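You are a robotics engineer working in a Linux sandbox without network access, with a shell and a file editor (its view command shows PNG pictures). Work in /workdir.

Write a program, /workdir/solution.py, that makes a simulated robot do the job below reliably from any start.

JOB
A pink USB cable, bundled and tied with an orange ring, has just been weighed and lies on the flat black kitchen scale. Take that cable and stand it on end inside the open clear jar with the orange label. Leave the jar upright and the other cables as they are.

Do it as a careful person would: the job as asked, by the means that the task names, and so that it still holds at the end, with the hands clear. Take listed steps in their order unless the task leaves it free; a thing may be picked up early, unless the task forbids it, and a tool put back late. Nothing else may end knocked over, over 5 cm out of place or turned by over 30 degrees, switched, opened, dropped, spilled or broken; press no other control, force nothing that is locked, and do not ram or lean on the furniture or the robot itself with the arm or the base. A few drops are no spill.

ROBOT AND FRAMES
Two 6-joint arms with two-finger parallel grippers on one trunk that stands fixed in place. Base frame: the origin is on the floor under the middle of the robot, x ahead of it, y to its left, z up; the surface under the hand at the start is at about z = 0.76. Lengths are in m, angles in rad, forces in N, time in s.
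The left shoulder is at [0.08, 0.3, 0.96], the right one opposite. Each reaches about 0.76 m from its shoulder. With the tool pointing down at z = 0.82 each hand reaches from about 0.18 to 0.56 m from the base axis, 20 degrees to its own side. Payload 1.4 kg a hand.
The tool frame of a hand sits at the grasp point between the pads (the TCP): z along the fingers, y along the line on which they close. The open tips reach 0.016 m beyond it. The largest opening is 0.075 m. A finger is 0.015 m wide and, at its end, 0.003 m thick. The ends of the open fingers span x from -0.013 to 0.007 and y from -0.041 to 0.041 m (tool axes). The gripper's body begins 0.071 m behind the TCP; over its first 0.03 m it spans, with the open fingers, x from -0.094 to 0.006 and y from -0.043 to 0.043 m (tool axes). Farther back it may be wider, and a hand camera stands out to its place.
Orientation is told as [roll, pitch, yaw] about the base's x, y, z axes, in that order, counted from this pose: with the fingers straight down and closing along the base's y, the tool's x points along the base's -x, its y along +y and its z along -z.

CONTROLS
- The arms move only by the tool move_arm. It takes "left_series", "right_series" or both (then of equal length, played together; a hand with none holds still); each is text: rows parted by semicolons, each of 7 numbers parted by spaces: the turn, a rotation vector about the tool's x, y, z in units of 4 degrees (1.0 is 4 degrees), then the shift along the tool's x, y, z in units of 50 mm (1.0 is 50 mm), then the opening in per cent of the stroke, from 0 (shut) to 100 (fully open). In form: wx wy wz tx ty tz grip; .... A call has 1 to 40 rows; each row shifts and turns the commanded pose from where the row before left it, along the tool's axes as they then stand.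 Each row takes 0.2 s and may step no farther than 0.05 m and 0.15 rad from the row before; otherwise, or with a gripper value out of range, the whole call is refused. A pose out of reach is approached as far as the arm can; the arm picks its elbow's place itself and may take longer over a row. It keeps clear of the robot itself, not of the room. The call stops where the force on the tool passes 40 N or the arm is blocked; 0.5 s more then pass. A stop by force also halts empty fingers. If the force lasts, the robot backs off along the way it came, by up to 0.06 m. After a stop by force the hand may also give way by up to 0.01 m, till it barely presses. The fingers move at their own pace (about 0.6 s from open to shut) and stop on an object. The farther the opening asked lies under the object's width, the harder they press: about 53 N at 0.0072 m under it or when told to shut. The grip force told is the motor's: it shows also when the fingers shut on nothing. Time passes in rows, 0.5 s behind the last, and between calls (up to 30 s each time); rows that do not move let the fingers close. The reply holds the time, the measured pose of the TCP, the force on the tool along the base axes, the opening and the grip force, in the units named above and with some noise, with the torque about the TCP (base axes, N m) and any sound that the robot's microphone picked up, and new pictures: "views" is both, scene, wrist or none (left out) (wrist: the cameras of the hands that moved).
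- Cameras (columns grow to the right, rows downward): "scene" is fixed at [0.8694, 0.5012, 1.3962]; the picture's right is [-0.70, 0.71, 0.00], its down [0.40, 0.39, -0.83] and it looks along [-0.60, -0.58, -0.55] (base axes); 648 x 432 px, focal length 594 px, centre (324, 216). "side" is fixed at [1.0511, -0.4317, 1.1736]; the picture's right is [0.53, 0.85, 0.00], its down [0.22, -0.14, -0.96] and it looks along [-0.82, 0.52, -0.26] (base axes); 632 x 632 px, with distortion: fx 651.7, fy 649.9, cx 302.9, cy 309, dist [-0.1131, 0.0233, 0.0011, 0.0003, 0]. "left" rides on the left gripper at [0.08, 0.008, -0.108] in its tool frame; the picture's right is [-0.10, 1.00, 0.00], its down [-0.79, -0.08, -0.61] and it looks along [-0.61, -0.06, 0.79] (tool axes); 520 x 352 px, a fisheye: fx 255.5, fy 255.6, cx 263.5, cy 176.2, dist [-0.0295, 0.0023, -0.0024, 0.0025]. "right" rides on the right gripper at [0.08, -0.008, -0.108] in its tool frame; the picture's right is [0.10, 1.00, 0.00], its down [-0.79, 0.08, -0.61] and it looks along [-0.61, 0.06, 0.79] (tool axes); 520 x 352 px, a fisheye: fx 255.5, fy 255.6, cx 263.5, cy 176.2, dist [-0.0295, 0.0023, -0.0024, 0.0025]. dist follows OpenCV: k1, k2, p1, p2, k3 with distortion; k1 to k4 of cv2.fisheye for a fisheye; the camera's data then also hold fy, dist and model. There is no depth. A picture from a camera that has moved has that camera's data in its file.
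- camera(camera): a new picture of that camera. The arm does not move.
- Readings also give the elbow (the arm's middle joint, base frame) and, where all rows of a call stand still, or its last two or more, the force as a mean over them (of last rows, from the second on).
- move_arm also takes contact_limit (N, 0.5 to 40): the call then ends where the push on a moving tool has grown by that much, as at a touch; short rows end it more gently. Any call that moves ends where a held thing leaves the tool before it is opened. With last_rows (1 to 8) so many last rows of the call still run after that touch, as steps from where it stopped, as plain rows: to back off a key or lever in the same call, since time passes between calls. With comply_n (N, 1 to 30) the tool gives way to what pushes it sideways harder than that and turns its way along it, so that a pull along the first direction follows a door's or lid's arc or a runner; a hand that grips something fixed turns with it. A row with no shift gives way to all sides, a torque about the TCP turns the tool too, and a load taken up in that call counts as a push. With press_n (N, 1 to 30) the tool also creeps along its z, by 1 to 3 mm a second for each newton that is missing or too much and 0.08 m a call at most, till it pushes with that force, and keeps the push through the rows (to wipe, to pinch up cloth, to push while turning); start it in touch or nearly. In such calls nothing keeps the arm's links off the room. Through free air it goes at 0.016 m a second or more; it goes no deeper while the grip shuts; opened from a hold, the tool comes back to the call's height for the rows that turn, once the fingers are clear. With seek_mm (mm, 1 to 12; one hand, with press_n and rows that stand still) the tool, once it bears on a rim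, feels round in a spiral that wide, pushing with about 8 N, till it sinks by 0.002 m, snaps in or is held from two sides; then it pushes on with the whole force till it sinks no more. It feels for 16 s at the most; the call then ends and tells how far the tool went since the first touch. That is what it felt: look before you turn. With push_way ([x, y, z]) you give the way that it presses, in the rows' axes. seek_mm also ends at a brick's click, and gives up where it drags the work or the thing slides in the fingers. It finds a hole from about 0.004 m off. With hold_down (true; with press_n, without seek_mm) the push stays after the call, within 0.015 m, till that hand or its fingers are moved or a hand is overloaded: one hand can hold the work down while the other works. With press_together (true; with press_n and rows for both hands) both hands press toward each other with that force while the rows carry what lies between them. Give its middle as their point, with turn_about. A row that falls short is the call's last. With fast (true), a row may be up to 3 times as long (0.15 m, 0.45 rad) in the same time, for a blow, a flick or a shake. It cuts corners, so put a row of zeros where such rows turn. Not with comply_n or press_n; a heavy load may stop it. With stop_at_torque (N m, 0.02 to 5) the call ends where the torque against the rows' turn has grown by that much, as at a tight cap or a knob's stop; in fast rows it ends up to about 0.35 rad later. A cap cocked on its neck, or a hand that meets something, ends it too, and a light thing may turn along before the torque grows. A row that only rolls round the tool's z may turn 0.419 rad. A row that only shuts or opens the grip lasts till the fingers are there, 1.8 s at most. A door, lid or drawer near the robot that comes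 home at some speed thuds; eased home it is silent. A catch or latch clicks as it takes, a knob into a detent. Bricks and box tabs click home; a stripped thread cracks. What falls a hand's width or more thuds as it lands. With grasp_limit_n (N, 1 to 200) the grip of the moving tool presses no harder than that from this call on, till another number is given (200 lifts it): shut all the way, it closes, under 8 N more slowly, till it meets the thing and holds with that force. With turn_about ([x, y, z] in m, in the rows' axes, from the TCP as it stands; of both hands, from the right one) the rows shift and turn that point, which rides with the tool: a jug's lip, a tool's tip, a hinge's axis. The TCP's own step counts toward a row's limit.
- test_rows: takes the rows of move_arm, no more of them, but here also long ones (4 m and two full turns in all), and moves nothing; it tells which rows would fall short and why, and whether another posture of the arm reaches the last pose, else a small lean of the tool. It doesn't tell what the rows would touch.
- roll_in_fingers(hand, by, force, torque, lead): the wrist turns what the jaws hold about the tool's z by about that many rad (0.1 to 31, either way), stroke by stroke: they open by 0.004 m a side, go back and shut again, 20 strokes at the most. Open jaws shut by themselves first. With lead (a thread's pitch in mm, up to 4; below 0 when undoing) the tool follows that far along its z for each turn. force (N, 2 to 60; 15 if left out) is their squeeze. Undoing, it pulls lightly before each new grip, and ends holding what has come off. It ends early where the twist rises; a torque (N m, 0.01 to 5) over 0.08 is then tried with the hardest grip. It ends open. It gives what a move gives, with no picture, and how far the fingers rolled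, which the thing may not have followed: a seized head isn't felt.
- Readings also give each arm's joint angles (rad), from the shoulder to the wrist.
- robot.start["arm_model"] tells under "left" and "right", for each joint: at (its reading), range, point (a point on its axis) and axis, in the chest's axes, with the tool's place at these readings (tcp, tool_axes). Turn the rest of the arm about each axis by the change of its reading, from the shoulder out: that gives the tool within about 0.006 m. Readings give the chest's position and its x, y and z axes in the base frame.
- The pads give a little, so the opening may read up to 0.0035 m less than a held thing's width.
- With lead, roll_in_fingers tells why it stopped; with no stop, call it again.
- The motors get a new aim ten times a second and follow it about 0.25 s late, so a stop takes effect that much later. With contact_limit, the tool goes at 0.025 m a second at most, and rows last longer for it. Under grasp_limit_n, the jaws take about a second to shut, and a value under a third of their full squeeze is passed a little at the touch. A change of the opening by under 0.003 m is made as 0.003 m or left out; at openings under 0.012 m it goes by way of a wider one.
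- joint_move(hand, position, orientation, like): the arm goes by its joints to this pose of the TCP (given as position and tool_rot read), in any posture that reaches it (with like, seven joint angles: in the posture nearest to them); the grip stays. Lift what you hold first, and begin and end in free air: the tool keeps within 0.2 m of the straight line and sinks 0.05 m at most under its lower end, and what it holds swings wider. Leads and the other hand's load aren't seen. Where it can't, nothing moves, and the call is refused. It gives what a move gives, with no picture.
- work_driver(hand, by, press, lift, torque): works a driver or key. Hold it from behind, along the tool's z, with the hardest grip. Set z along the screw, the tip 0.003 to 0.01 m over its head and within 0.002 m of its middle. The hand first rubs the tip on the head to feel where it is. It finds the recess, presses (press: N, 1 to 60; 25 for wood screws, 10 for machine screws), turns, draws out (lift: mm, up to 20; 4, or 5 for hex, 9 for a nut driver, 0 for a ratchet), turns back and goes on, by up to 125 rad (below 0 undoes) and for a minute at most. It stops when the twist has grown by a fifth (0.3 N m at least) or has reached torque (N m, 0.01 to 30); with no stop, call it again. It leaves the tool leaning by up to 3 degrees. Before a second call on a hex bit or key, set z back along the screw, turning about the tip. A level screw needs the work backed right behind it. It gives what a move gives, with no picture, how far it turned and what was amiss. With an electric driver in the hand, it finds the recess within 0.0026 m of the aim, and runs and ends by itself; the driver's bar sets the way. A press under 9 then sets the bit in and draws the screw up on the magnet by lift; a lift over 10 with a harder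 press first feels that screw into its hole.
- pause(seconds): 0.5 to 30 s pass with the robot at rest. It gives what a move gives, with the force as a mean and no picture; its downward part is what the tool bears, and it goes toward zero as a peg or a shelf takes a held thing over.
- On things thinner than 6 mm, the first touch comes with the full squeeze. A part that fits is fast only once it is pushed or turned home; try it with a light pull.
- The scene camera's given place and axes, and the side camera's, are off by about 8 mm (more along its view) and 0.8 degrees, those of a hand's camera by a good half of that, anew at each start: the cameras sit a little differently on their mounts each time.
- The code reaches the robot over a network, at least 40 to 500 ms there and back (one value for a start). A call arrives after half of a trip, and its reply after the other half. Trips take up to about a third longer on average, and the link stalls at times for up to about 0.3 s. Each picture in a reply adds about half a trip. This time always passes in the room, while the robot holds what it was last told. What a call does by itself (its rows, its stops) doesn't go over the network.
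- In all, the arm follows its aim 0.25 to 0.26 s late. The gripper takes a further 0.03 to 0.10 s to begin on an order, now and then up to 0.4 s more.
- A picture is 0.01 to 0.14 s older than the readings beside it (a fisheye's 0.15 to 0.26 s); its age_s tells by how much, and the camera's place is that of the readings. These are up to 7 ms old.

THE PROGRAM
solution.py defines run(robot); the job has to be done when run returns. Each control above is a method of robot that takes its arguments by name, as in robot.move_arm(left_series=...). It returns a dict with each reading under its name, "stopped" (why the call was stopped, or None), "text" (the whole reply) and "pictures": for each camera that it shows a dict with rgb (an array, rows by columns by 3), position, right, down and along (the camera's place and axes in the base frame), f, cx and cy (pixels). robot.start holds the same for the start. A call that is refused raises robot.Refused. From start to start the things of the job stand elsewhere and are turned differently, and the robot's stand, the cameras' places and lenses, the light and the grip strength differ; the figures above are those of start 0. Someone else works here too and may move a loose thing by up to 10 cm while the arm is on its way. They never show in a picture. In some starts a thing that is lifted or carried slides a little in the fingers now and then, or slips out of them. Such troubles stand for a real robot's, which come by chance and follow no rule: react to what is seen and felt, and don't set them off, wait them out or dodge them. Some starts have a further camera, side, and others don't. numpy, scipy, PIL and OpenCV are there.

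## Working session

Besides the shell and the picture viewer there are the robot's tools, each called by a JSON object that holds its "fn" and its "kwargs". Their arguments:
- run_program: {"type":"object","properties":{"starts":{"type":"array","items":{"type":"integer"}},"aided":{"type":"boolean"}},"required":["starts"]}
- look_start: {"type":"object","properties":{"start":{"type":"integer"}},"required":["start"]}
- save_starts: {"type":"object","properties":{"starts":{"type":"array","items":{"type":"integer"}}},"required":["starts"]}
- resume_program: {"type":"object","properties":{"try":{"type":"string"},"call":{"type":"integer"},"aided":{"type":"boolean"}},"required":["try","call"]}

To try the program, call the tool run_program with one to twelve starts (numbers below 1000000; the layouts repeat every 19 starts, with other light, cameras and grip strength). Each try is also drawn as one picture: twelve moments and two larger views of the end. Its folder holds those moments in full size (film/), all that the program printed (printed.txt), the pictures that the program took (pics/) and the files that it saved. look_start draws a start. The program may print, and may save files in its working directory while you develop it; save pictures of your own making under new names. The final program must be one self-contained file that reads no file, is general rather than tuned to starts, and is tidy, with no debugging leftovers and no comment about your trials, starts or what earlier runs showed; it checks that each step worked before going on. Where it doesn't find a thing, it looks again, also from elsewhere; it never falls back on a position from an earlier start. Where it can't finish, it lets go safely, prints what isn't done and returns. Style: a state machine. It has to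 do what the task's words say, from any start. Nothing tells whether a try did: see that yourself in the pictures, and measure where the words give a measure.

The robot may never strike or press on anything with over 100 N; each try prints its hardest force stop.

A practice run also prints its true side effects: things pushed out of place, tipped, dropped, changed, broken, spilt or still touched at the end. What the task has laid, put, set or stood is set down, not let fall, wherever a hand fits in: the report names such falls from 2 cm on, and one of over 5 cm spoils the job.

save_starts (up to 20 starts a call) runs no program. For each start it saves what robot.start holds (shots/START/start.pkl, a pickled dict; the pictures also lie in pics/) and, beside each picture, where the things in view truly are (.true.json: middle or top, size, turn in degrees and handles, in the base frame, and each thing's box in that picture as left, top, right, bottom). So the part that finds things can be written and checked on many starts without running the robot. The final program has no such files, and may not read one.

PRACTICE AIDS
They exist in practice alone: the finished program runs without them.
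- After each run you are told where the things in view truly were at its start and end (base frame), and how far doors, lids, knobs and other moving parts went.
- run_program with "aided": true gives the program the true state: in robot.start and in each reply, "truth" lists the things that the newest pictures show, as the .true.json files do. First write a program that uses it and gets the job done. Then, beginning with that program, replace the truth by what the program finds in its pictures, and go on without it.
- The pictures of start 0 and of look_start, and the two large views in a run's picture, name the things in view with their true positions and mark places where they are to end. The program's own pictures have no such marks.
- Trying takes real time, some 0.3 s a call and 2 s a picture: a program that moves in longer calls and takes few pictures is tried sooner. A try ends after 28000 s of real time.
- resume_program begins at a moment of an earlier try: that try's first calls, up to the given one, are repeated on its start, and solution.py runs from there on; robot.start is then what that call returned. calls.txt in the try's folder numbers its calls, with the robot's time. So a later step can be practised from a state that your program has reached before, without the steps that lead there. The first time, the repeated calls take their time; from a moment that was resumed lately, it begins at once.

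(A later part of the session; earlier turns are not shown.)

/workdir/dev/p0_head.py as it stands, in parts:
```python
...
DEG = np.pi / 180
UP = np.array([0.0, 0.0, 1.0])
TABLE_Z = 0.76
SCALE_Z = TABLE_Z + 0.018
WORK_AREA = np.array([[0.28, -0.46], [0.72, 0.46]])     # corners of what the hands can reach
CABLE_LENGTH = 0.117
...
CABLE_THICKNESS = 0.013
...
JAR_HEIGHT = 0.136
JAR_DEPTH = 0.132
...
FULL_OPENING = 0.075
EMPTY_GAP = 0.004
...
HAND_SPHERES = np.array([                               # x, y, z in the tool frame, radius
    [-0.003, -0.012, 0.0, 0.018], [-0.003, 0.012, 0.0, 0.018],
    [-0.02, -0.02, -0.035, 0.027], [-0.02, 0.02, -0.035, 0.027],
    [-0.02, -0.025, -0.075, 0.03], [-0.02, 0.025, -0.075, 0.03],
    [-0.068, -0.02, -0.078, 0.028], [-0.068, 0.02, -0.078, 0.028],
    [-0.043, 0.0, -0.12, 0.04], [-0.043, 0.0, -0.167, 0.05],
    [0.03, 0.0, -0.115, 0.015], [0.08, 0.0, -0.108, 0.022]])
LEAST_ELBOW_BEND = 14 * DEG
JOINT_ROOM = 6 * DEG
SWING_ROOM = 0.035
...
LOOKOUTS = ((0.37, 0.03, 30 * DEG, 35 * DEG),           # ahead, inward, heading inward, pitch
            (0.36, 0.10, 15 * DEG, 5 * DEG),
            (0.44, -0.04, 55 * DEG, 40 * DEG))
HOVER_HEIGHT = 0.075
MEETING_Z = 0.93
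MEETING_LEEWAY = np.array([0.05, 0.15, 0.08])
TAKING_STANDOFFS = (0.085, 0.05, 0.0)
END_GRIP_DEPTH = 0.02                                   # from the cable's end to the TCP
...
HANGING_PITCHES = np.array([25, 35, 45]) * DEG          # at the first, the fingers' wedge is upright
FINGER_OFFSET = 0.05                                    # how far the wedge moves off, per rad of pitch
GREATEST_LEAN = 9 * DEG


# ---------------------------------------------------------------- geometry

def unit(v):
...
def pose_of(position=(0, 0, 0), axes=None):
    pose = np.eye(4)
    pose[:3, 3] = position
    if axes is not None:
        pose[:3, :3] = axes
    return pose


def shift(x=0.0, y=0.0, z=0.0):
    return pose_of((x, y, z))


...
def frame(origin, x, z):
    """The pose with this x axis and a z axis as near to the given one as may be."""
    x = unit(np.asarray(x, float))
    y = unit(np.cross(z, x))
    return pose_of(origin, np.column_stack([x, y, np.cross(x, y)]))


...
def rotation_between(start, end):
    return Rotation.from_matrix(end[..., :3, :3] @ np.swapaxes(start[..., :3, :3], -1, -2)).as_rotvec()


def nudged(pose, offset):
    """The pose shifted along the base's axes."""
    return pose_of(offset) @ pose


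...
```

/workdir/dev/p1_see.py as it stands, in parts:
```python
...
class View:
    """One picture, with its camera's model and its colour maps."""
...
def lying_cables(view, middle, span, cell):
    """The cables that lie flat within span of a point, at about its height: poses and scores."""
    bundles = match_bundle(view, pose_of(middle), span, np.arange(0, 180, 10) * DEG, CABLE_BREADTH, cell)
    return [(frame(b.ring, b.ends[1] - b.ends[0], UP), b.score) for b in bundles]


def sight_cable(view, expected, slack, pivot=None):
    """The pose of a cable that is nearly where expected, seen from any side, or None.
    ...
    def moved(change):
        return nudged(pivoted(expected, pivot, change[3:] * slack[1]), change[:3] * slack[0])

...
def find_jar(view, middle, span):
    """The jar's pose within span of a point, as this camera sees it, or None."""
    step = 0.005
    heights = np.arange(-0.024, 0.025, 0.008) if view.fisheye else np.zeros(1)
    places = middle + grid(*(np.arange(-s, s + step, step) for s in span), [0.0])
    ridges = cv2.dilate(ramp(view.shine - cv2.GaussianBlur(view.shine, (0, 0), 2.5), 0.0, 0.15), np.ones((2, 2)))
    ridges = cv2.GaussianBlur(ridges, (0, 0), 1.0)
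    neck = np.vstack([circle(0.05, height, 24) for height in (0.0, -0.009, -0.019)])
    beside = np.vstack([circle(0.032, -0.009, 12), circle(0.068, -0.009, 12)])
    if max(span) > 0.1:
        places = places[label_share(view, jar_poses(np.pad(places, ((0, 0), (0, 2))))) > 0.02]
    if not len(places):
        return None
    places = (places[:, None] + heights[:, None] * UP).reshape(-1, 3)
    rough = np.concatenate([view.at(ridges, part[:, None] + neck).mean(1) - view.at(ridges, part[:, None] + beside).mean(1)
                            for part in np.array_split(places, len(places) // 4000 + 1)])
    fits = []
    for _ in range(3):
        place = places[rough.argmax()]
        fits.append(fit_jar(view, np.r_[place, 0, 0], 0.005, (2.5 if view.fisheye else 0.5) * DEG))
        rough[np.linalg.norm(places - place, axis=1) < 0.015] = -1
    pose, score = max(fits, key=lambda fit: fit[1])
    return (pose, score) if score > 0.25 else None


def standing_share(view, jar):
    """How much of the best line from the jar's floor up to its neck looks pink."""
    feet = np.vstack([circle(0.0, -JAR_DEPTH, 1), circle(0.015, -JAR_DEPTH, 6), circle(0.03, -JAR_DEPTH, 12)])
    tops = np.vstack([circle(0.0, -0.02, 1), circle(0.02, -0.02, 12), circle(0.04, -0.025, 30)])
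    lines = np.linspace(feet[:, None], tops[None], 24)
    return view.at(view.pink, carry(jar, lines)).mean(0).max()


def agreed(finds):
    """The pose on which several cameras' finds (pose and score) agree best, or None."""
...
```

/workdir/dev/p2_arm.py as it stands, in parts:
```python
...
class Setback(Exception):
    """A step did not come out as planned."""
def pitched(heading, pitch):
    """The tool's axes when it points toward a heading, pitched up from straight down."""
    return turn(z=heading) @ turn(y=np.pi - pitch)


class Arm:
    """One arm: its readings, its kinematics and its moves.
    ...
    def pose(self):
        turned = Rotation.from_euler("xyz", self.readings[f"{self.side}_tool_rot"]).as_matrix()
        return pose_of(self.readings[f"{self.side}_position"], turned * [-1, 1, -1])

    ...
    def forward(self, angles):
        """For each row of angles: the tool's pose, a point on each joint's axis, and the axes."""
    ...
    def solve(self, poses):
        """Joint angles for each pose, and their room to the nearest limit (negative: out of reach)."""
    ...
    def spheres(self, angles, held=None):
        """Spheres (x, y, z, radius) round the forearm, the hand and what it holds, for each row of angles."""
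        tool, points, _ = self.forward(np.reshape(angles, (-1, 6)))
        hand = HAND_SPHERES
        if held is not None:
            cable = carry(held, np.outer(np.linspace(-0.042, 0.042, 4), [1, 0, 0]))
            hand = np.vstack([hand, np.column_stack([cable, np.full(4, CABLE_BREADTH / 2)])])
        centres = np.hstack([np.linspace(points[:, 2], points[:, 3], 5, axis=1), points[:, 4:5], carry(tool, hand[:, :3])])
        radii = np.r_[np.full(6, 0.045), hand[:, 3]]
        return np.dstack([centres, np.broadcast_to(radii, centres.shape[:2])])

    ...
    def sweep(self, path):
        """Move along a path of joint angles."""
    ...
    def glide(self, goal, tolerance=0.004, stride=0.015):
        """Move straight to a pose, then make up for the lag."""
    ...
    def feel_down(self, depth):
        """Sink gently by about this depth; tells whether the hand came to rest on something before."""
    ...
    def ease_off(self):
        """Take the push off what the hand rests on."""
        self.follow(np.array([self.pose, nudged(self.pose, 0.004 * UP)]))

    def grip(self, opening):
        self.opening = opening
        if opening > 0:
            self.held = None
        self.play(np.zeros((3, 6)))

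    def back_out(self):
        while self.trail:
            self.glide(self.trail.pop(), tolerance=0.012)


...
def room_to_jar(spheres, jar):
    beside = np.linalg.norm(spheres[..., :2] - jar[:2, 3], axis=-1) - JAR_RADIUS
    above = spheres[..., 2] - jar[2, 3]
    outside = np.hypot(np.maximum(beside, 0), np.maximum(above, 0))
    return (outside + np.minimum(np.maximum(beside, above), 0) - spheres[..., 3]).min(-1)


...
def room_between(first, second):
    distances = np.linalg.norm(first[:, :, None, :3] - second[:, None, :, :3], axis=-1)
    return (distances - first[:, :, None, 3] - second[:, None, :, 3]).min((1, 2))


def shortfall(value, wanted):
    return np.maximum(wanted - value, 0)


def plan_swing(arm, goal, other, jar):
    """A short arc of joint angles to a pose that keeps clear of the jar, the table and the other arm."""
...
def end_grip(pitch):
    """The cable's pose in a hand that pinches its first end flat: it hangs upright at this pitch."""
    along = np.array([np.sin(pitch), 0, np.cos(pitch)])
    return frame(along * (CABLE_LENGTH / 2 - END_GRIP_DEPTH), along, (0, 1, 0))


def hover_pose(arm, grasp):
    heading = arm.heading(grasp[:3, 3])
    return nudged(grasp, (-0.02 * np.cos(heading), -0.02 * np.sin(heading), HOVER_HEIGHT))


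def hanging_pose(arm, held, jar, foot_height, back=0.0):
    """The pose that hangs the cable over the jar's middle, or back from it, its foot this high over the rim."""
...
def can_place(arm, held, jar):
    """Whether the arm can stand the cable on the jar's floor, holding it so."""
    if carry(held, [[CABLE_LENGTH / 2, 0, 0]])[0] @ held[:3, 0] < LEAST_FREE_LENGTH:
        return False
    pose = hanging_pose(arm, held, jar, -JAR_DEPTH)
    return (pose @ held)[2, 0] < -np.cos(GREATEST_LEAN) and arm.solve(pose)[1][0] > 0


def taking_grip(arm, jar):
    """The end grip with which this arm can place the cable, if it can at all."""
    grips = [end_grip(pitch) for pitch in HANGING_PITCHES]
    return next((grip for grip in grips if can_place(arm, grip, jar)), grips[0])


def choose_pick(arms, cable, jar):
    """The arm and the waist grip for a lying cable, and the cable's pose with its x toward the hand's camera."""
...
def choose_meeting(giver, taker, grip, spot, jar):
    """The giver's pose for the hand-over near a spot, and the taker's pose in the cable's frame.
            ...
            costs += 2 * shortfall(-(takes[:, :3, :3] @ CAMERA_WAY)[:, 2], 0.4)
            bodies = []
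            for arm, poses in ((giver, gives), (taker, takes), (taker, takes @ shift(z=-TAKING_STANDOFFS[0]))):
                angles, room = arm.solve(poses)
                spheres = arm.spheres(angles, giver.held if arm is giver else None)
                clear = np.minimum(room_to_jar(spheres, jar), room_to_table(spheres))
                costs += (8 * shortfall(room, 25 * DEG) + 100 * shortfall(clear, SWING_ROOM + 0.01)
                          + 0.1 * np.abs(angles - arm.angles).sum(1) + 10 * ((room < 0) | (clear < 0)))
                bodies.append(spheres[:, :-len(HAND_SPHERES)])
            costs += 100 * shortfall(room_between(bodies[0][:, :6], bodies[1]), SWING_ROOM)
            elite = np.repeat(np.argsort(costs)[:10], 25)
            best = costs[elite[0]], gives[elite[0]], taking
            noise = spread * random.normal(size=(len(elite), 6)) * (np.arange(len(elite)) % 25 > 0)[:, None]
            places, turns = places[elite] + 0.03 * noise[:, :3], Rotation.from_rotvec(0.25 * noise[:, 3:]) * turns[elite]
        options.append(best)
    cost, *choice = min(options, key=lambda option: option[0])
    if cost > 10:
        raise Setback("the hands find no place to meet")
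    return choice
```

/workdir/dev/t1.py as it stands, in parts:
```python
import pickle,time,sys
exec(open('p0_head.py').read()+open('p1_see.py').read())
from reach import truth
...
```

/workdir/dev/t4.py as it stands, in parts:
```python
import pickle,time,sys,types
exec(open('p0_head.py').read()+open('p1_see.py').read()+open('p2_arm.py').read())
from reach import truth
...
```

```bash
cd /workdir/dev && python3 - <<'E'
s=open('p2_arm.py').read()
s=s.replace('''                bodies.append(spheres[:, :-len(HAND_SPHERES)])
            costs += 100 * shortfall(room_between(bodies[0][:, :6], bodies[1]), SWING_ROOM)
''','''                bodies.append(spheres)
            for one, other in (bodies[:2], bodies[1::-1]):
                costs += 100 * shortfall(room_between(one[:, :FOREARM_SPHERES], other), SWING_ROOM)
''')
s=s.replace('''        centres = np.hstack([np.linspace(points[:, 2], points[:, 3], 5, axis=1), points[:, 4:5], carry(tool, hand[:, :3])])
        radii = np.r_[np.full(6, 0.045), hand[:, 3]]''','''        forearm = np.linspace(points[:, 2], points[:, 3], FOREARM_SPHERES - 1, axis=1)
        centres = np.hstack([forearm, points[:, 4:5], carry(tool, hand[:, :3])])
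        radii = np.r_[np.full(FOREARM_SPHERES, 0.045), hand[:, 3]]''')
open('p2_arm.py','w').write(s)
s=open('p0_head.py').read()
s=s.replace("LEAST_ELBOW_BEND","FOREARM_SPHERES = 6\nLEAST_ELBOW_BEND")
s=s.replace("HOVER_HEIGHT = 0.075\n","HOVER_HEIGHT = 0.075\nWAIST_GAP = (0.009, 0.03)                               # least and greatest, for a sound grip\nFLAT_GAP = (0.005, 0.019)\n")
s=s.replace("GREATEST_LEAN = 9 * DEG\n","GREATEST_LEAN = 9 * DEG\n\nMOST_SETBACKS = 10\nMOST_STEPS = 90\n")
open('p0_head.py','w').write(s)
E
cat > p3_job.py <<'E'


# ---------------------------------------------------------------- the job

class State(Enum):
    SURVEY = auto()
    REACH = auto()
    GRASP = auto()
    PRESENT = auto()
    TAKE_OVER = auto()
    CARRY = auto()
    LOWER = auto()
    RELEASE = auto()
    VERIFY = auto()
    RECOVER = auto()
    GIVE_UP = auto()
    DONE = auto()


class Job:
    """The state machine: each state is a method that returns the next state."""

    def __init__(self, robot):
        self.robot = robot
        readings = dict(robot.start)
        self.arms = [Arm(robot, side, readings) for side in ("left", "right")]
        self.fixed_cameras = [name for name in ("scene", "side") if name in robot.start["pictures"]]
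        self.jar = None         # the jar's pose
        self.cable = None       # the cable's pose where it last lay
        self.active = None      # the arm that has the cable or is fetching it
        self.grip = None        # the cable's pose, as planned, in the hand that is to take it
        self.taking = None      # the taker's pose in the cable's frame
        self.setbacks = 0
        for arm in self.arms:
            arm.trail.append(nudged(arm.pose, (-0.03, 0.0, JAR_HEIGHT - 0.02)))

    def run(self):
        state = State.SURVEY
        for _ in range(MOST_STEPS):
            if state in (State.DONE, State.GIVE_UP):
                break
            try:
                state = getattr(self, state.name.lower())()
            except (Setback, self.robot.Refused) as setback:
                print(f"{state.name}: {setback}")
                self.setbacks += 1
                state = State.RECOVER if self.setbacks <= MOST_SETBACKS else State.GIVE_UP
        self.finish(state is State.DONE)

    # ---- helpers

    @property
    def other(self):
        return self.arms[self.active is self.arms[0]]

    def view(self, camera):
        return View(self.robot.camera(camera=camera)["pictures"][camera])

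    def swing(self, arm, goal):
        arm.sweep(plan_swing(arm, goal, self.arms[arm is self.arms[0]], self.jar))

    def stand_by(self, arm, lookout=LOOKOUTS[0]):
        arm.back_out()
        if np.abs(arm.lookout(*lookout) - arm.pose).max() > 0.04:
            self.swing(arm, arm.lookout(*lookout))

    @staticmethod
    def jar_anywhere(view):
        return find_jar(view, np.r_[WORK_AREA.mean(0), TABLE_Z + JAR_HEIGHT], np.ptp(WORK_AREA, axis=0) / 2)

    def follow_jar(self):
        """Note the jar's place anew if the room's cameras show that it has been moved."""
        for camera in self.fixed_cameras:
            found = self.jar_anywhere(self.view(camera))
            if found:
                if np.linalg.norm(found[0][:2, 3] - self.jar[:2, 3]) > 0.03:
                    self.jar = pose_of((*found[0][:2, 3], TABLE_Z + JAR_HEIGHT))
                return

    def sight_jar(self, view, span):
        """Fix the jar's place in the active hand's own view; tells how far off it was."""
        found = find_jar(view, self.jar[:3, 3], (span, span))
        if not found:
            raise Setback("the hand's camera does not show the jar")
        before, self.jar = self.jar, pose_of(found[0][:3, 3])
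        return np.linalg.norm(self.jar[:2, 3] - before[:2, 3])

    def sight_lying_cable(self, view):
        seen = sight_cable(view, self.cable, (0.02, 6 * DEG))
        if seen is None:
            raise Setback("the cable is not under the hand")
        self.cable = frame(seen[:3, 3], seen[:3, 0] * [1, 1, 0], UP)
        return self.cable @ np.linalg.inv(self.grip)

    def sight_held_cable(self, view):
        """Note how the cable sits in the active hand now: it may have slid."""
        arm = self.active
        pinched_flat = abs(arm.held[1, 2]) > 0.7
        seen = sight_cable(view, arm.pose @ arm.held, (0.005, 8 * DEG), arm.pose[:3, 3] if pinched_flat else None)
        if seen is not None:
            arm.held = np.linalg.inv(arm.pose) @ seen

    def next_with_cable(self):
        return State.CARRY if can_place(self.active, self.active.held, self.jar) else State.PRESENT

    # ---- states

    def survey(self):
        """Find the jar and the cable with all cameras, from other places if need be."""
        for arm in self.arms:
            arm.back_out()
        for lookout in LOOKOUTS:
            for arm in self.arms:
                self.stand_by(arm, lookout)
            views = [self.view(camera) for camera in self.fixed_cameras + [arm.side for arm in self.arms]]
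            jars = [(view, found) for view in views if (found := self.jar_anywhere(view))]
            if not jars:
                continue
            self.jar = pose_of((*agreed([found for _, found in jars])[:2, 3], TABLE_Z + JAR_HEIGHT))
            middle, span = np.r_[WORK_AREA.mean(0), SCALE_Z + CABLE_THICKNESS / 2], np.ptp(WORK_AREA, axis=0) / 2
            cable = agreed([found for view in views for found in lying_cables(view, middle, span, 0.003)])
            if cable is not None:
                self.cable = cable
                return State.REACH
            if any(standing_share(view, found[0]) > STANDING_SHARE for view, found in jars):
                return State.DONE
        print("The cable or the jar is not to be seen.")
        return State.GIVE_UP

    def reach(self):
        """Hover over the cable and find it in the hand's own camera."""
        for _ in range(4):
            arm, self.grip, self.cable = choose_pick(self.arms, self.cable, self.jar)
            self.active = arm
            self.stand_by(self.other)
            arm.opening = FULL_OPENING
            self.swing(arm, hover_pose(arm, self.cable @ np.linalg.inv(self.grip)))
            view = self.view(arm.side)
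            expected = self.cable
            self.cable = agreed(lying_cables(view, expected[:3, 3], (0.13, 0.13), 0.002))
            if self.cable is None:
                self.cable = expected
                raise Setback("the cable is not under the hand")
            self.sight_lying_cable(view)
            if np.linalg.norm(self.cable[:2, 3] - expected[:2, 3]) < 0.035 and abs(self.cable[:3, 0] @ expected[:3, 0]) > 0.96:
                self.follow_jar()
                picker, self.grip, self.cable = choose_pick(self.arms, self.cable, self.jar)
                if picker is arm and self.cable[:3, 0] @ expected[:3, 0] > 0:
                    return State.GRASP
        raise Setback("the hand does not settle over the cable")

    def grasp(self):
        """Set the finger tips down beside the ring, shut them and lift."""
        arm = self.active
        goal = self.cable @ np.linalg.inv(self.grip)
        arm.trail = [hover_pose(arm, goal)]
        arm.opening = 0.055
        arm.glide(nudged(goal, 0.035 * UP))
        goal = self.sight_lying_cable(self.view(arm.side))
        arm.glide(nudged(goal, 0.017 * UP), tolerance=0.003)
        for _ in range(3):
            if not arm.feel_down(0.04):
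                raise Setback("there is nothing under the finger tips")
            goal = self.sight_lying_cable(self.view(arm.side))
            miss = goal[:3, 3] - arm.pose[:3, 3]
            if np.linalg.norm(miss[:2]) < 0.008 and miss[2] > -0.012:
                break
            arm.glide(nudged(arm.pose, 0.012 * UP), tolerance=0.006)
            arm.glide(nudged(goal, (0.012 - miss[2]) * UP), tolerance=0.003)
        else:
            raise Setback("the finger tips do not get beside the ring")
        arm.ease_off()
        arm.grip(0.034)
        arm.feel_down(0.008)
        arm.ease_off()
        held = np.linalg.inv(arm.pose) @ self.cable
        arm.grip(0.0)
        if not WAIST_GAP[0] < arm.gap < WAIST_GAP[1]:
            arm.grip(0.055)
            raise Setback("the fingers did not shut on the cable's waist")
        arm.held = shift(y=-held[1, 3]) @ held
        arm.back_out()
        return State.PRESENT

    def present(self):
        """Hold the cable's free end out to the other hand, low over the table."""
        giver, taker = self.active, self.other
        self.stand_by(taker)
        self.follow_jar()
        self.sight_held_cable(self.view(giver.side))
        self.grip = taking_grip(taker, self.jar)
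        spot = np.array([self.cable[0, 3] - 0.03, 0.7 * self.cable[1, 3], MEETING_Z])
        giving, self.taking = choose_meeting(giver, taker, self.grip, spot, self.jar)
        self.swing(giver, giving)
        giver.glide(giving, tolerance=0.012)
        taker.opening = 0.065
        self.swing(taker, giver.pose @ giver.held @ self.taking @ shift(z=-TAKING_STANDOFFS[0]))
        return State.TAKE_OVER

    def take_over(self):
        """Guide the other hand onto the cable's end by its own camera, and pass the cable on."""
        giver, taker = self.active, self.other
        self.sight_held_cable(self.view(giver.side))
        cable = giver.pose @ giver.held
        slack = (0.013, 4 * DEG)
        taker.trail = [taker.pose]
        for standoff in TAKING_STANDOFFS + (0.0, 0.0):
            taker.glide(cable @ self.taking @ shift(z=-standoff), tolerance=0.003)
            cable = sight_cable(self.view(taker.side), cable, slack)
            if giver.gap < EMPTY_GAP or cable is None:
                raise Setback("the taking hand does not see the cable")
            slack = (0.006, 2 * DEG)
            if np.linalg.norm((cable @ self.taking - taker.pose)[:3, 3]) < 0.005:
                break
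        else:
            raise Setback("the taking hand does not get onto the cable's end")
        held = np.linalg.inv(taker.pose) @ cable @ self.taking @ self.grip
        taker.grip(0.0)
        if not FLAT_GAP[0] < taker.gap < FLAT_GAP[1]:
            taker.grip(0.065)
            raise Setback("the fingers did not shut on the cable's end")
        taker.held, taker.trail = frame(held[:3, 3] * [1, 0, 1], held[:3, 0] * [1, 0, 1], (0, 1, 0)), []
        self.active = taker
        giver.trail = [giver.pose @ shift(z=-0.06)]
        giver.grip(0.055)
        self.stand_by(giver)
        self.sight_held_cable(self.view(taker.side))
        return self.next_with_cable()

    def carry(self):
        """Hang the cable over the jar's mouth."""
        arm = self.active
        self.stand_by(self.other)
        self.follow_jar()
        self.swing(arm, hanging_pose(arm, arm.held, self.jar, 0.04, back=0.045))
        view = self.view(arm.side)
        self.sight_held_cable(view)
        self.sight_jar(view, 0.13)
        for _ in range(3):
            if not can_place(arm, arm.held, self.jar):
                return State.PRESENT
            arm.glide(hanging_pose(arm, arm.held, self.jar, 0.025, back=0.01), tolerance=0.006)
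            view = self.view(arm.side)
            self.sight_held_cable(view)
            if self.sight_jar(view, 0.04) < 0.012:
                return State.LOWER
        raise Setback("the cable does not settle over the jar")

    def lower(self):
        """Let the cable down through the mouth until it stands on the floor."""
        arm = self.active
        arm.glide(hanging_pose(arm, arm.held, self.jar, 0.018))
        arm.trail = [hanging_pose(arm, arm.held, self.jar, 0.035)]
        if arm.feel_down(0.035):
            raise Setback("the cable meets the jar's rim")
        for height in (-0.06, -0.085):
            arm.glide(hanging_pose(arm, arm.held, self.jar, height), tolerance=0.003)
            self.sight_jar(self.view(arm.side), 0.02)
        arm.trail.append(hanging_pose(arm, arm.held, self.jar, -0.06))
        arm.glide(hanging_pose(arm, arm.held, self.jar, 0.025 - JAR_DEPTH), tolerance=0.003)
        if not arm.feel_down(0.05):
            raise Setback("the cable finds no floor")
        foot = carry(arm.pose @ arm.held, [[CABLE_LENGTH / 2, 0, 0]])[0]
        if foot[2] - (self.jar[2, 3] - JAR_DEPTH) > 0.018:
            raise Setback("the hand is held up before the cable stands")
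        return State.RELEASE

    def release(self):
        arm = self.active
        arm.ease_off()
        arm.grip(arm.gap + 0.01)
        arm.back_out()
        return State.VERIFY

    def verify(self):
        """See that the jar stands upright with the cable in it."""
        arm = self.active
        self.swing(arm, hanging_pose(arm, end_grip(HANGING_PITCHES[0]), self.jar, 0.0, back=0.08))
        view = self.view(arm.side)
        found = find_jar(view, self.jar[:3, 3], (0.04, 0.04))
        return State.DONE if found and standing_share(view, found[0]) > STANDING_SHARE else State.SURVEY

    def recover(self):
        """Back out of tight spots, and go on from what the hands still hold."""
        for arm in sorted(self.arms, key=lambda arm: arm.held is not None):
            if arm.gap < EMPTY_GAP:
                arm.held = None
        for arm in self.arms:
            arm.back_out()
        holders = [arm for arm in self.arms if arm.held is not None]
        if not holders:
            return State.SURVEY
        self.active = holders[0]
        return self.next_with_cable()

    def lay_back(self, arm):
        """Put the cable down where it lay."""
        pitch = -45 * DEG if abs(arm.held[1, 2]) > 0.7 else -15 * DEG
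        above = np.r_[self.cable[:2, 3], SCALE_Z + 0.08]
        poses = np.array([nudged(pitched(heading, pitch), above) for heading in np.arange(0, 360, 15) * DEG])
        angles, room = arm.solve(poses)
        self.swing(arm, poses[np.argmax(np.minimum(room, 5 * room_to_jar(arm.spheres(angles, arm.held), self.jar)))])
        arm.trail = [arm.pose]
        arm.feel_down(0.12)
        arm.grip(0.045)

    def finish(self, done):
        """Leave both hands empty and clear, and say how the job stands."""
        for arm in self.arms:
            try:
                if arm.gap < EMPTY_GAP:
                    arm.held = None
                arm.back_out()
                if arm.held is not None:
                    self.lay_back(arm)
                self.stand_by(arm)
            except (Setback, self.robot.Refused) as setback:
                print(f"The {arm.side} hand is not put away: {setback}")
        print("Done: the cable stands in the jar." if done else "Not done: the cable is not seen standing in the jar.")


def run(robot):
    Job(robot).run()
E
python3 - <<'E'
s=open('/workdir/dev/p0_head.py').read()
s=s.replace("MOST_SETBACKS","CABLE_SCORE = 0.65                                      # least scores that count as a find\nJAR_SCORE = 0.25\nSTANDING_SHARE = 0.4\n\nMOST_SETBACKS")
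open('/workdir/dev/p0_head.py','w').write(s)
s=open('/workdir/dev/p1_see.py').read()
s=s.replace("b.score) for b in bundles]","b.score) for b in bundles if b.score > CABLE_SCORE]").replace("if score > 0.25 else","if score > JAR_SCORE else")
open('/workdir/dev/p1_see.py','w').write(s)
E
cat > p9_log.py <<'E'


# ======== development logging (not part of the final program)
import pickle, time as _time
np.set_printoptions(precision=3, suppress=True, linewidth=200)
_LOG = []; _S = {'state': '', 'truth': {}, 'job': None}
def _truth(o):
    t = o.get('truth')
    if t:
        t = t['things'] if isinstance(t, dict) else t
        _S['truth'] = {x['name']: x for x in t}
        c, j = _S['truth'].get('pink tied USB cable'), _S['truth'].get('clear cable jar')
        return f"cable {c and (c['centre'], c['yaw'], c['foot_top_z'])} jar {j and (j['centre'], j['tilt'])}"
    return ''
def _mm(v): return np.round(np.asarray(v) * 1000).astype(int)
def _local(view, P):
    a = [a for a in _S['job'].arms if a.side == view.name]
    if not a or P is None: return ''
    H = np.linalg.inv(a[0].pose) @ P
    return f"tool {_mm(H[:3, 3])} ax {H[:3, 0]}"
def _view(self, camera):
    o = self.robot.camera(camera=camera); V = View(o['pictures'][camera]); V.name = camera; V.n = len(_LOG)
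    _LOG.append(dict(state=_S['state'], cam=camera, pic=o['pictures'][camera], truth=o.get('truth'), calls=[], poses={a.side: a.pose for a in self.arms}))
    print(f"  #{V.n} {camera} {_truth(o)}")
    return V
Job.view = _view
def _wrap(name, fmt):
    f = globals()[name]
    def g(view, *a):
        r = f(view, *a); _LOG[view.n]['calls'].append((name, a, r)); print(f"     {name}#{view.n}: {fmt(view, a, r)}"); return r
    globals()[name] = g
_wrap('sight_cable', lambda v, a, r: None if r is None else f"{r[:3, 3]} moved {_mm(r[:3, 3] - a[0][:3, 3])} {_local(v, r)}")
_wrap('lying_cables', lambda v, a, r: [(p[:3, 3], round(s, 2)) for p, s in r])
_wrap('find_jar', lambda v, a, r: r and f"{r[0][:3, 3]} up {r[0][:2, 2]} score {r[1]:.2f}")
_wrap('standing_share', lambda v, a, r: round(float(r), 2))
def _state(name):
    f = getattr(Job, name)
    def g(self, *a):
        _S['state'] = name; _S['job'] = self; print(f"== {name} t={self.arms[0].readings['time']}"); return f(self, *a)
    setattr(Job, name, g)
for _n in 'survey reach grasp present take_over carry lower release verify recover finish'.split(): _state(_n)
def _move(name):
    f = getattr(Arm, name)
    def g(self, *a, **k):
        t0 = self.readings['time']; p0 = self.pose
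        try:
            r = f(self, *a, **k); return r
        finally:
            goal = a[0] if name == 'glide' else self.forward(a[0][-1:])[0][0] if name == 'sweep' else None
            e = f"err {_mm(self.pose[:3, 3] - goal[:3, 3])} {np.degrees(np.linalg.norm(rotation_between(self.pose, goal))):.0f}d" if goal is not None else f"{a} went {_mm(self.pose[:3, 3] - p0[:3, 3])} F {self.readings.get(self.side + '_mean force')}"
            print(f"   {self.side[0]} {name} {self.readings['time'] - t0:.1f}s {self.pose[:3, 3]} {e} gap {self.gap}" + (f" q {np.round(np.degrees(self.angles)).astype(int)}" if name == 'sweep' else ''))
    setattr(Arm, name, g)
for _n in 'glide sweep feel_down grip'.split(): _move(_n)
def run(robot):
    try: Job(robot).run()
    finally: pickle.dump(_LOG, open('log.pkl', 'wb'))
E
cat > build.sh <<'E'
#!/bin/bash
cd /workdir/dev
if [ "$1" = final ]; then cat p0_head.py p1_see.py p2_arm.py p3_job.py > ../solution.py; else cat p0_head.py p1_see.py p2_arm.py p3_job.py p9_log.py > ../solution.py; fi
python3 -m py_compile ../solution.py && wc -l ../solution.py
E
chmod +x build.sh; ./build.sh
```

```text
1100 ../solution.py
```

{"fn": "run_program", "kwargs": {"starts": [0], "aided": true}}

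```text
start 0: the program ran to its end; ended at 172 s after 107 calls; force stops 0; side effects: none; picture: runs/007_start0/film.png
truly, at the start (base frame, m): pink tied USB cable middle [0.517, -0.149, 0.785], turned -90.0 degrees; clear cable jar middle [0.534, 0.206, 0.828], turned -128.0 degrees; kitchen scale tare button middle [0.414, -0.205, 0.779], slid to -0.0 (shut 0.0, open 0.002); kitchen scale middle [0.5, -0.15, 0.769], turned -90.0 degrees; copper wool tip cleaner middle [0.67, 0.143, 0.776], turned -90.0 degrees; holder jaw middle [0.704, 0.218, 0.776], slid to -0.0 (shut 0.0, open 0.03); circuit board holder middle [0.705, 0.217, 0.769], turned -112.0 degrees; rosin dish middle [0.711, 0.273, 0.763], turned -90.0 degrees; glass dipping dish middle [0.7, -0.185, 0.77], turned -90.0 degrees; green small USB plug middle [0.637, -0.084, 0.764], turned -122.0 degrees; soldering iron cord middle [0.745, -0.319, 0.768]; loose orange rubber ring middle [0.707, -0.125, 0.761]; copper wire spool middle [0.759, 0.364, 0.775], turned -90.0 degrees; green wide USB plug middle [0.641, -0.005, 0.763], turned 114.0 degrees; green untied USB cable middle [0.689, -0.05, 0.764]; paste pot lid middle [0.801, 0.266, 0.784], turned -90.0 degrees
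truly, at the end (base frame, m): pink tied USB cable middle [0.553, 0.202, 0.821], turned 171.0 degrees; clear cable jar middle [0.534, 0.206, 0.828], turned -128.0 degrees; kitchen scale tare button middle [0.414, -0.205, 0.779], slid to -0.0 (shut 0.0, open 0.002); kitchen scale middle [0.5, -0.15, 0.769], turned -90.0 degrees; copper wool tip cleaner middle [0.67, 0.143, 0.776], turned -90.0 degrees; holder jaw middle [0.704, 0.218, 0.776], slid to -0.0 (shut 0.0, open 0.03); circuit board holder middle [0.705, 0.217, 0.769], turned -112.0 degrees; green small USB plug middle [0.637, -0.084, 0.764], turned -122.0 degrees; rosin dish middle [0.711, 0.273, 0.763], turned -90.0 degrees; glass dipping dish middle [0.7, -0.185, 0.77], turned -90.0 degrees
truly, parts that move: kitchen scale tare button slides from 0 (shut) to 2 (open) mm: -0 at the start, -0 to -0 on the way, -0 at the end; holder jaw slides from 0 (shut) to 30 (open) mm: -0 at the start, -0 to -0 on the way, -0 at the end; lamp shade turns from -25 (shut) to 35 (open) degrees: -0 at the start, -0 to -0 on the way, -0 at the end; straight tweezers leaf turns from 0 (shut) to 3 (open) degrees: -0 at the start, -0 to -0 on the way, -0 at the end
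, 0.916], -84.0, [0.874, 0.958]) jar ([0.534, 0.206, 0.828], 0)
     sight_cable#30: [ 0.471 -0.082  0.931] moved [-1 -1  1] tool [20 -2 37] ax [ 0.436 -0.009  0.9  ]
== carry t=132.0
  #31 scene cable ([0.476, -0.076, 0.916], -84.0, [0.874, 0.958]) jar ([0.534, 0.206, 0.828], 0)
     find_jar#31: [0.532 0.209 0.9  ] up [ 0.009 -0.006] score 0.90
   l sweep 5.2s [0.49  0.206 1.037] err [ 1 -3  1] 1d gap 0.0124 q [12 25 62 67 90  0]
  #32 left cable ([0.485, 0.207, 0.988], -61.0, [0.929, 1.047]) jar ([0.534, 0.206, 0.828], 0)
     sight_cable#32: [0.488 0.205 0.995] moved [0 1 0] tool [19 -1 36] ax [ 0.434 -0.014  0.901]
     find_jar#32: [0.543 0.203 0.909] up [-0.062  0.002] score 0.74
   l glide 2.4s [0.533 0.204 1.034] err [ 0 -1  0] 1d gap 0.0124
  #33 left cable ([0.528, 0.204, 0.985], -56.0, [0.926, 1.043]) jar ([0.534, 0.206, 0.828], 0)
     sight_cable#33: [0.532 0.203 0.993] moved [0 0 0] tool [19 -1 36] ax [ 0.433 -0.02   0.901]
     find_jar#33: [0.543 0.204 0.908] up [-0.062 -0.005] score 0.57
== lower t=139.6
   l glide 2.0s [0.545 0.204 1.027] err [1 0 1] 0d gap 0.0123
   l feel_down 2.8s [0.544 0.205 0.985] (0.035,) went [  0   1 -41] F [10.56, -2.33, 4.11] gap 0.0123
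   l glide 1.6s [0.544 0.204 0.949] err [0 0 1] 0d gap 0.0123
  #34 left cable ([0.539, 0.206, 0.899], -66.0, [0.84, 0.957]) jar ([0.534, 0.206, 0.828], 0)
     find_jar#34: [0.538 0.204 0.907] up [-0.057 -0.   ] score 0.83
   l glide 2.0s [0.538 0.204 0.92 ] err [ 0  1 -2] 0d gap 0.0123
  #35 left cable ([0.533, 0.207, 0.871], -85.0, [0.812, 0.929]) jar ([0.534, 0.206, 0.828], 0)
     find_jar#35: [0.535 0.203 0.908] up [-0.054 -0.003] score 0.80
   l glide 3.3s [0.536 0.203 0.902] err [0 0 2] 0d gap 0.0123
   l feel_down 7.2s [0.539 0.203 0.871] (0.05,) went [  3  -1 -31] F [1.53, -0.15, 4.49] gap 0.0123
== release t=158.5
   l grip 1.6s [0.539 0.202 0.87 ] (0.0223,) went [ 0  0 -1] F [1.32, -0.19, 1.69] gap 0.0223
   l glide 3.5s [0.536 0.202 0.947] err [ 0 -1 -1] 0d gap 0.0223
   l glide 2.5s [0.538 0.204 1.052] err [-3 -1  9] 1d gap 0.0223
== verify t=167.3
   l sweep 1.9s [0.457 0.219 0.997] err [-1  0 -7] 1d gap 0.0223 q [12 17 82 57 90  0]
  #36 left cable ([0.553, 0.202, 0.821], 171.0, [0.76, 0.882]) jar ([0.534, 0.206, 0.828], 0)
     find_jar#36: [0.54  0.2   0.911] up [-0.055 -0.002] score 0.69
     standing_share#36: 1.0
== finish t=169.2
   l sweep 2.6s [0.369 0.273 1.043] err [-1  3  3] 1d gap 0.0223 q [ -1 -10 103  56  73 -25]
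Done: the cable stands in the jar.
```

```bash
cd /workdir && wc -l dev/p*.py && sed -e 's/ jar (\[.*$//' runs/007_start0/printed.txt | cut -c1-170 | head -120
```

```text
  139 dev/p0_head.py
  266 dev/p1_see.py
  316 dev/p2_arm.py
  323 dev/p3_job.py
   56 dev/p9_log.py
 1100 total
== survey t=0.0
   l glide 2.5s [0.369 0.301 0.995] err [ 1  0 -6] 1d gap 0.075
   r glide 2.7s [ 0.362 -0.302  0.994] err [-1  0 -7] 1d gap 0.075
   l sweep 3.0s [0.369 0.271 1.045] err [-1  1  5] 1d gap 0.075 q [  0 -11 103  56  74 -25]
   r sweep 2.9s [ 0.371 -0.272  1.046] err [ 1 -2  6] 1d gap 0.075 q [  0 -10 103  56  74 -25]
  #0 scene cable ([0.517, -0.149, 0.785], -90.0, [0.778, 0.791])
  #1 side cable ([0.517, -0.149, 0.785], -90.0, [0.778, 0.791])
  #2 left cable ([0.517, -0.149, 0.785], -90.0, [0.778, 0.791])
  #3 right cable ([0.517, -0.149, 0.785], -90.0, [0.778, 0.791])
     find_jar#0: [0.532 0.209 0.9  ] up [ 0.005 -0.004] score 0.87
     find_jar#1: [0.532 0.198 0.906] up [-0.001  0.007] score 0.30
     find_jar#2: [0.542 0.2   0.915] up [-0.068 -0.026] score 0.61
     find_jar#3: None
     lying_cables#0: [(array([ 0.514, -0.153,  0.784]), 1.05)]
     lying_cables#1: [(array([ 0.505, -0.141,  0.784]), 1.05)]
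     lying_cables#2: []
     lying_cables#3: [(array([ 0.491, -0.159,  0.784]), 1.0)]
== reach t=11.1
   r sweep 9.1s [ 0.486 -0.16   0.874] err [0 2 5] 1d gap 0.075 q [ 7 38 82 57 75 97]
  #4 right cable ([0.517, -0.149, 0.785], -90.0, [0.778, 0.791])
     lying_cables#4: [(array([ 0.514, -0.153,  0.784]), 1.07)]
     sight_cable#4: [ 0.514 -0.151  0.788] moved [-1  2  4] tool [-15  27  85] ax [ 0.964 -0.011  0.266]
  #5 scene cable ([0.517, -0.149, 0.785], -90.0, [0.778, 0.791])
     find_jar#5: [0.532 0.209 0.9  ] up [ 0.006 -0.004] score 0.87
== grasp t=20.2
   r glide 3.3s [ 0.511 -0.154  0.832] err [-2  0 -1] 0d gap 0.055
  #6 right cable ([0.517, -0.149, 0.785], -90.0, [0.778, 0.791])
     sight_cable#6: [ 0.518 -0.151  0.787] moved [ 4  0 -2] tool [-9  7 44] ax [ 0.962 -0.005  0.273]
   r glide 2.1s [ 0.518 -0.153  0.813] err [0 0 0] 0d gap 0.055
   r feel_down 4.8s [ 0.523 -0.152  0.793] (0.04,) went [  5   1 -21] F [0.29, -0.87, 5.43] gap 0.055
  #7 right cable ([0.517, -0.149, 0.785], -90.0, [0.778, 0.791])
     sight_cable#7: [ 0.52  -0.15   0.788] moved [2 1 1] tool [ 1 -4  5] ax [ 0.966 -0.005  0.259]
   r grip 1.7s [ 0.518 -0.152  0.792] (0.034,) went [-5  0 -1] F [1.47, -0.85, 3.83] gap 0.0341
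   r feel_down 1.7s [ 0.518 -0.152  0.792] (0.008,) went [0 0 0] F [-0.65, -1.05, 5.51] gap 0.0341
   r grip 1.6s [ 0.522 -0.151  0.792] (0.0,) went [4 1 0] F [-0.01, -0.37, 2.43] gap 0.022
   r glide 3.7s [ 0.492 -0.16   0.869] err [-3  0 -3] 1d gap 0.0219
== present t=42.1
  #8 scene cable ([0.489, -0.156, 0.861], -90.0, [0.853, 0.87])
     find_jar#8: [0.532 0.209 0.9  ] up [ 0.005 -0.003] score 0.87
  #9 right cable ([0.489, -0.156, 0.861], -90.0, [0.853, 0.87])
     sight_cable#9: [ 0.493 -0.159  0.865] moved [1 0 0] tool [1 1 5] ax [ 0.962 -0.011  0.271]
   r sweep 5.1s [ 0.475 -0.075  0.927] err [ 1 -3  9] 1d gap 0.0219 q [ 8 50 74 64 28 89]
   r glide 1.2s [ 0.474 -0.071  0.919] err [0 1 1] 0d gap 0.0218
   l sweep 3.4s [0.434 0.01  1.008] err [-4  2  3] 1d gap 0.065 q [28 14 96 28 72 55]
== take_over t=51.8
  #10 right cable ([0.464, -0.064, 0.917], -87.0, [0.868, 0.967])
     sight_cable#10: None
   l glide 1.8s [0.437 0.007 1.005] err [-1 -1  0] 0d gap 0.065
  #11 left cable ([0.464, -0.064, 0.917], -87.0, [0.868, 0.967])
     sight_cable#11: [ 0.467 -0.073  0.931] moved [-8 -6 13] tool [ 22 -12 111] ax [-0.466  0.009 -0.885]
   l glide 2.1s [ 0.449 -0.016  0.994] err [0 1 1] 0d gap 0.065
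  #12 left cable ([0.464, -0.064, 0.917], -87.0, [0.868, 0.967])
     sight_cable#12: [ 0.466 -0.073  0.93 ] moved [-1  0 -1] tool [19  1 85] ax [-0.432 -0.002 -0.902]
   l glide 2.5s [ 0.465 -0.046  0.957] err [-2  0  0] 1d gap 0.065
  #13 left cable ([0.464, -0.064, 0.917], -87.0, [0.867, 0.967])
     sight_cable#13: [ 0.461 -0.067  0.935] moved [-5  6  5] tool [15  2 27] ax [-0.425 -0.001 -0.905]
   l glide 3.1s [ 0.465 -0.041  0.959] err [ 2 -1 -2] 0d gap 0.065
  #14 left cable ([0.464, -0.064, 0.917], -87.0, [0.867, 0.967])
     sight_cable#14: [ 0.46  -0.062  0.938] moved [-1  5  4] tool [16  0 26] ax [-0.429 -0.004 -0.903]
   l glide 1.8s [ 0.462 -0.035  0.964] err [ 0  0 -2] 0d gap 0.065
  #15 left cable ([0.464, -0.064, 0.917], -87.0, [0.867, 0.967])
     sight_cable#15: [ 0.456 -0.058  0.943] moved [-4  4  5] tool [17 -1 26] ax [-0.432  0.01  -0.902]
TAKE_OVER: the taking hand does not get onto the cable's end
== recover t=63.1
   l glide 2.6s [0.433 0.009 1.013] err [-1  0  5] 1d gap 0.065
== present t=65.7
   l sweep 3.3s [0.371 0.27  1.042] err [1 0 2] 1d gap 0.065 q [  0 -11 104  55  74 -25]
  #16 scene cable ([0.464, -0.063, 0.917], -87.0, [0.867, 0.967])
     find_jar#16: [0.532 0.209 0.899] up [ 0.005 -0.003] score 0.87
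  #17 right cable ([0.464, -0.063, 0.917], -87.0, [0.867, 0.967])
     sight_cable#17: [ 0.477 -0.073  0.935] moved [ 2 -7 18] tool [ 13   0 -10] ax [ 0.989 -0.006  0.147]
   r sweep 3.6s [ 0.476 -0.071  0.907] err [1 2 3] 1d gap 0.0218 q [ 8 52 76 58 28 89]
   r glide 1.2s [ 0.474 -0.072  0.902] err [-1  1 -1] 1d gap 0.0218
   l sweep 3.2s [ 0.434 -0.008  1.016] err [-5  3  1] 0d gap 0.065 q [32 19 85 38 80 54]
== take_over t=77.0
  #18 right cable ([0.463, -0.064, 0.901], -84.0, [0.851, 0.95])
     sight_cable#18: [ 0.477 -0.08   0.929] moved [ 2 -5 11] tool [ 20   0 -20] ax [ 0.999 -0.01   0.054]
   l glide 2.0s [ 0.443 -0.026  1.033] err [1 0 1] 1d gap 0.065
  #19 left cable ([0.463, -0.064, 0.901], -84.0, [0.851, 0.95])
     sight_cable#19: None
TAKE_OVER: the taking hand does not see the cable
== recover t=79.0
   l glide 2.1s [ 0.434 -0.011  1.009] err [ 0 -2 -6] 2d gap 0.065
== present t=81.1
   l sweep 3.2s [0.376 0.271 1.04 ] err [6 1 0] 1d gap 0.065 q [  0 -10 104  54  73 -25]
  #20 scene cable ([0.463, -0.064, 0.9], -84.0, [0.851, 0.95])
     find_jar#20: [0.532 0.209 0.9  ] up [ 0.005 -0.003] score 0.87
  #21 right cable ([0.463, -0.064, 0.9], -84.0, [0.851, 0.95])
     sight_cable#21: [ 0.478 -0.083  0.933] moved [ 1 -3  4] tool [ 22  -1 -24] ax [ 1.     0.002 -0.008]
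   r sweep 3.9s [ 0.496 -0.072  0.89 ] err [ 0 -4 -2] 1d gap 0.0217 q [ 9 54 70 58 37 88]
   r glide 1.2s [ 0.495 -0.067  0.889] err [-1  1 -3] 0d gap 0.0217
   l sweep 3.3s [ 0.435 -0.009  1.016] err [-11   3   2] 1d gap 0.065 q [33 15 91 31 84 54]
== take_over t=92.7
  #22 right cable ([0.486, -0.06, 0.886], -77.0, [0.844, 0.928])
     sight_cable#22: [ 0.495 -0.073  0.906] moved [  1   0 -16] tool [  9   0 -15] ax [ 0.997 -0.027 -0.07 ]
   l glide 2.0s [ 0.445 -0.018  1.002] err [1 0 1] 0d gap 0.065
  #23 left cable ([0.486, -0.06, 0.886], -77.0, [0.844, 0.928])
     sight_cable#23: None
TAKE_OVER: the taking hand does not see the cable
== recover t=94.7
   l glide 2.0s [ 0.438 -0.014  1.011] err [ 3 -5 -5] 1d gap 0.065
== present t=96.7
   l sweep 3.2s [0.374 0.272 1.043] err [4 2 3] 1d gap 0.065 q [ -1 -10 103  55  73 -25]
  #24 scene cable ([0.486, -0.06, 0.886], -77.0, [0.844, 0.928])
     find_jar#24: [0.532 0.209 0.9  ] up [ 0.005 -0.004] score 0.87
  #25 right cable ([0.486, -0.06, 0.886], -77.0, [0.844, 0.928])
     sight_cable#25: [ 0.496 -0.069  0.898] moved [ 0  4 -8] tool [ 6  1 -8] ax [ 0.999 -0.042  0.027]
   r sweep 3.9s [ 0.485 -0.078  0.917] err [ 1  4 -3] 1d gap 0.0217 q [ 8 46 77 56 40 93]
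   r glide 1.2s [ 0.485 -0.083  0.918] err [ 0  0 -1] 0d gap 0.0217
   l sweep 3.4s [ 0.434 -0.012  1.015] err [-8  1  0] 1d gap 0.065 q [32 14 94 26 78 53]
== take_over t=108.4
  #26 right cable ([0.476, -0.074, 0.916], -84.0, [0.875, 0.957])
     sight_cable#26: [ 0.485 -0.085  0.928] moved [-1  0  1] tool [ 6  0 -8] ax [ 0.88  -0.002  0.476]
   l glide 4.1s [0.441 0.019 0.971] err [ 0  0 -1] 0d gap 0.065
  #27 left cable ([0.476, -0.075, 0.916], -84.0, [0.875, 0.957])
     sight_cable#27: [ 0.474 -0.078  0.932] moved [-12   7   3] tool [ 22  -1 107] ax [-0.41  -0.217 -0.886]
   l glide 4.7s [ 0.448 -0.011  0.979] err [ 0  0 -1] 0d gap 0.065
  #28 left cable ([0.476, -0.075, 0.916], -84.0, [0.875, 0.957])
     sight_cable#28: [ 0.472 -0.08   0.933] moved [-2 -2  1] tool [19 -2 84] ax [-0.426 -0.017 -0.905]
   l glide 2.4s [ 0.47  -0.048  0.956] err [0 1 1] 1d gap 0.065
```

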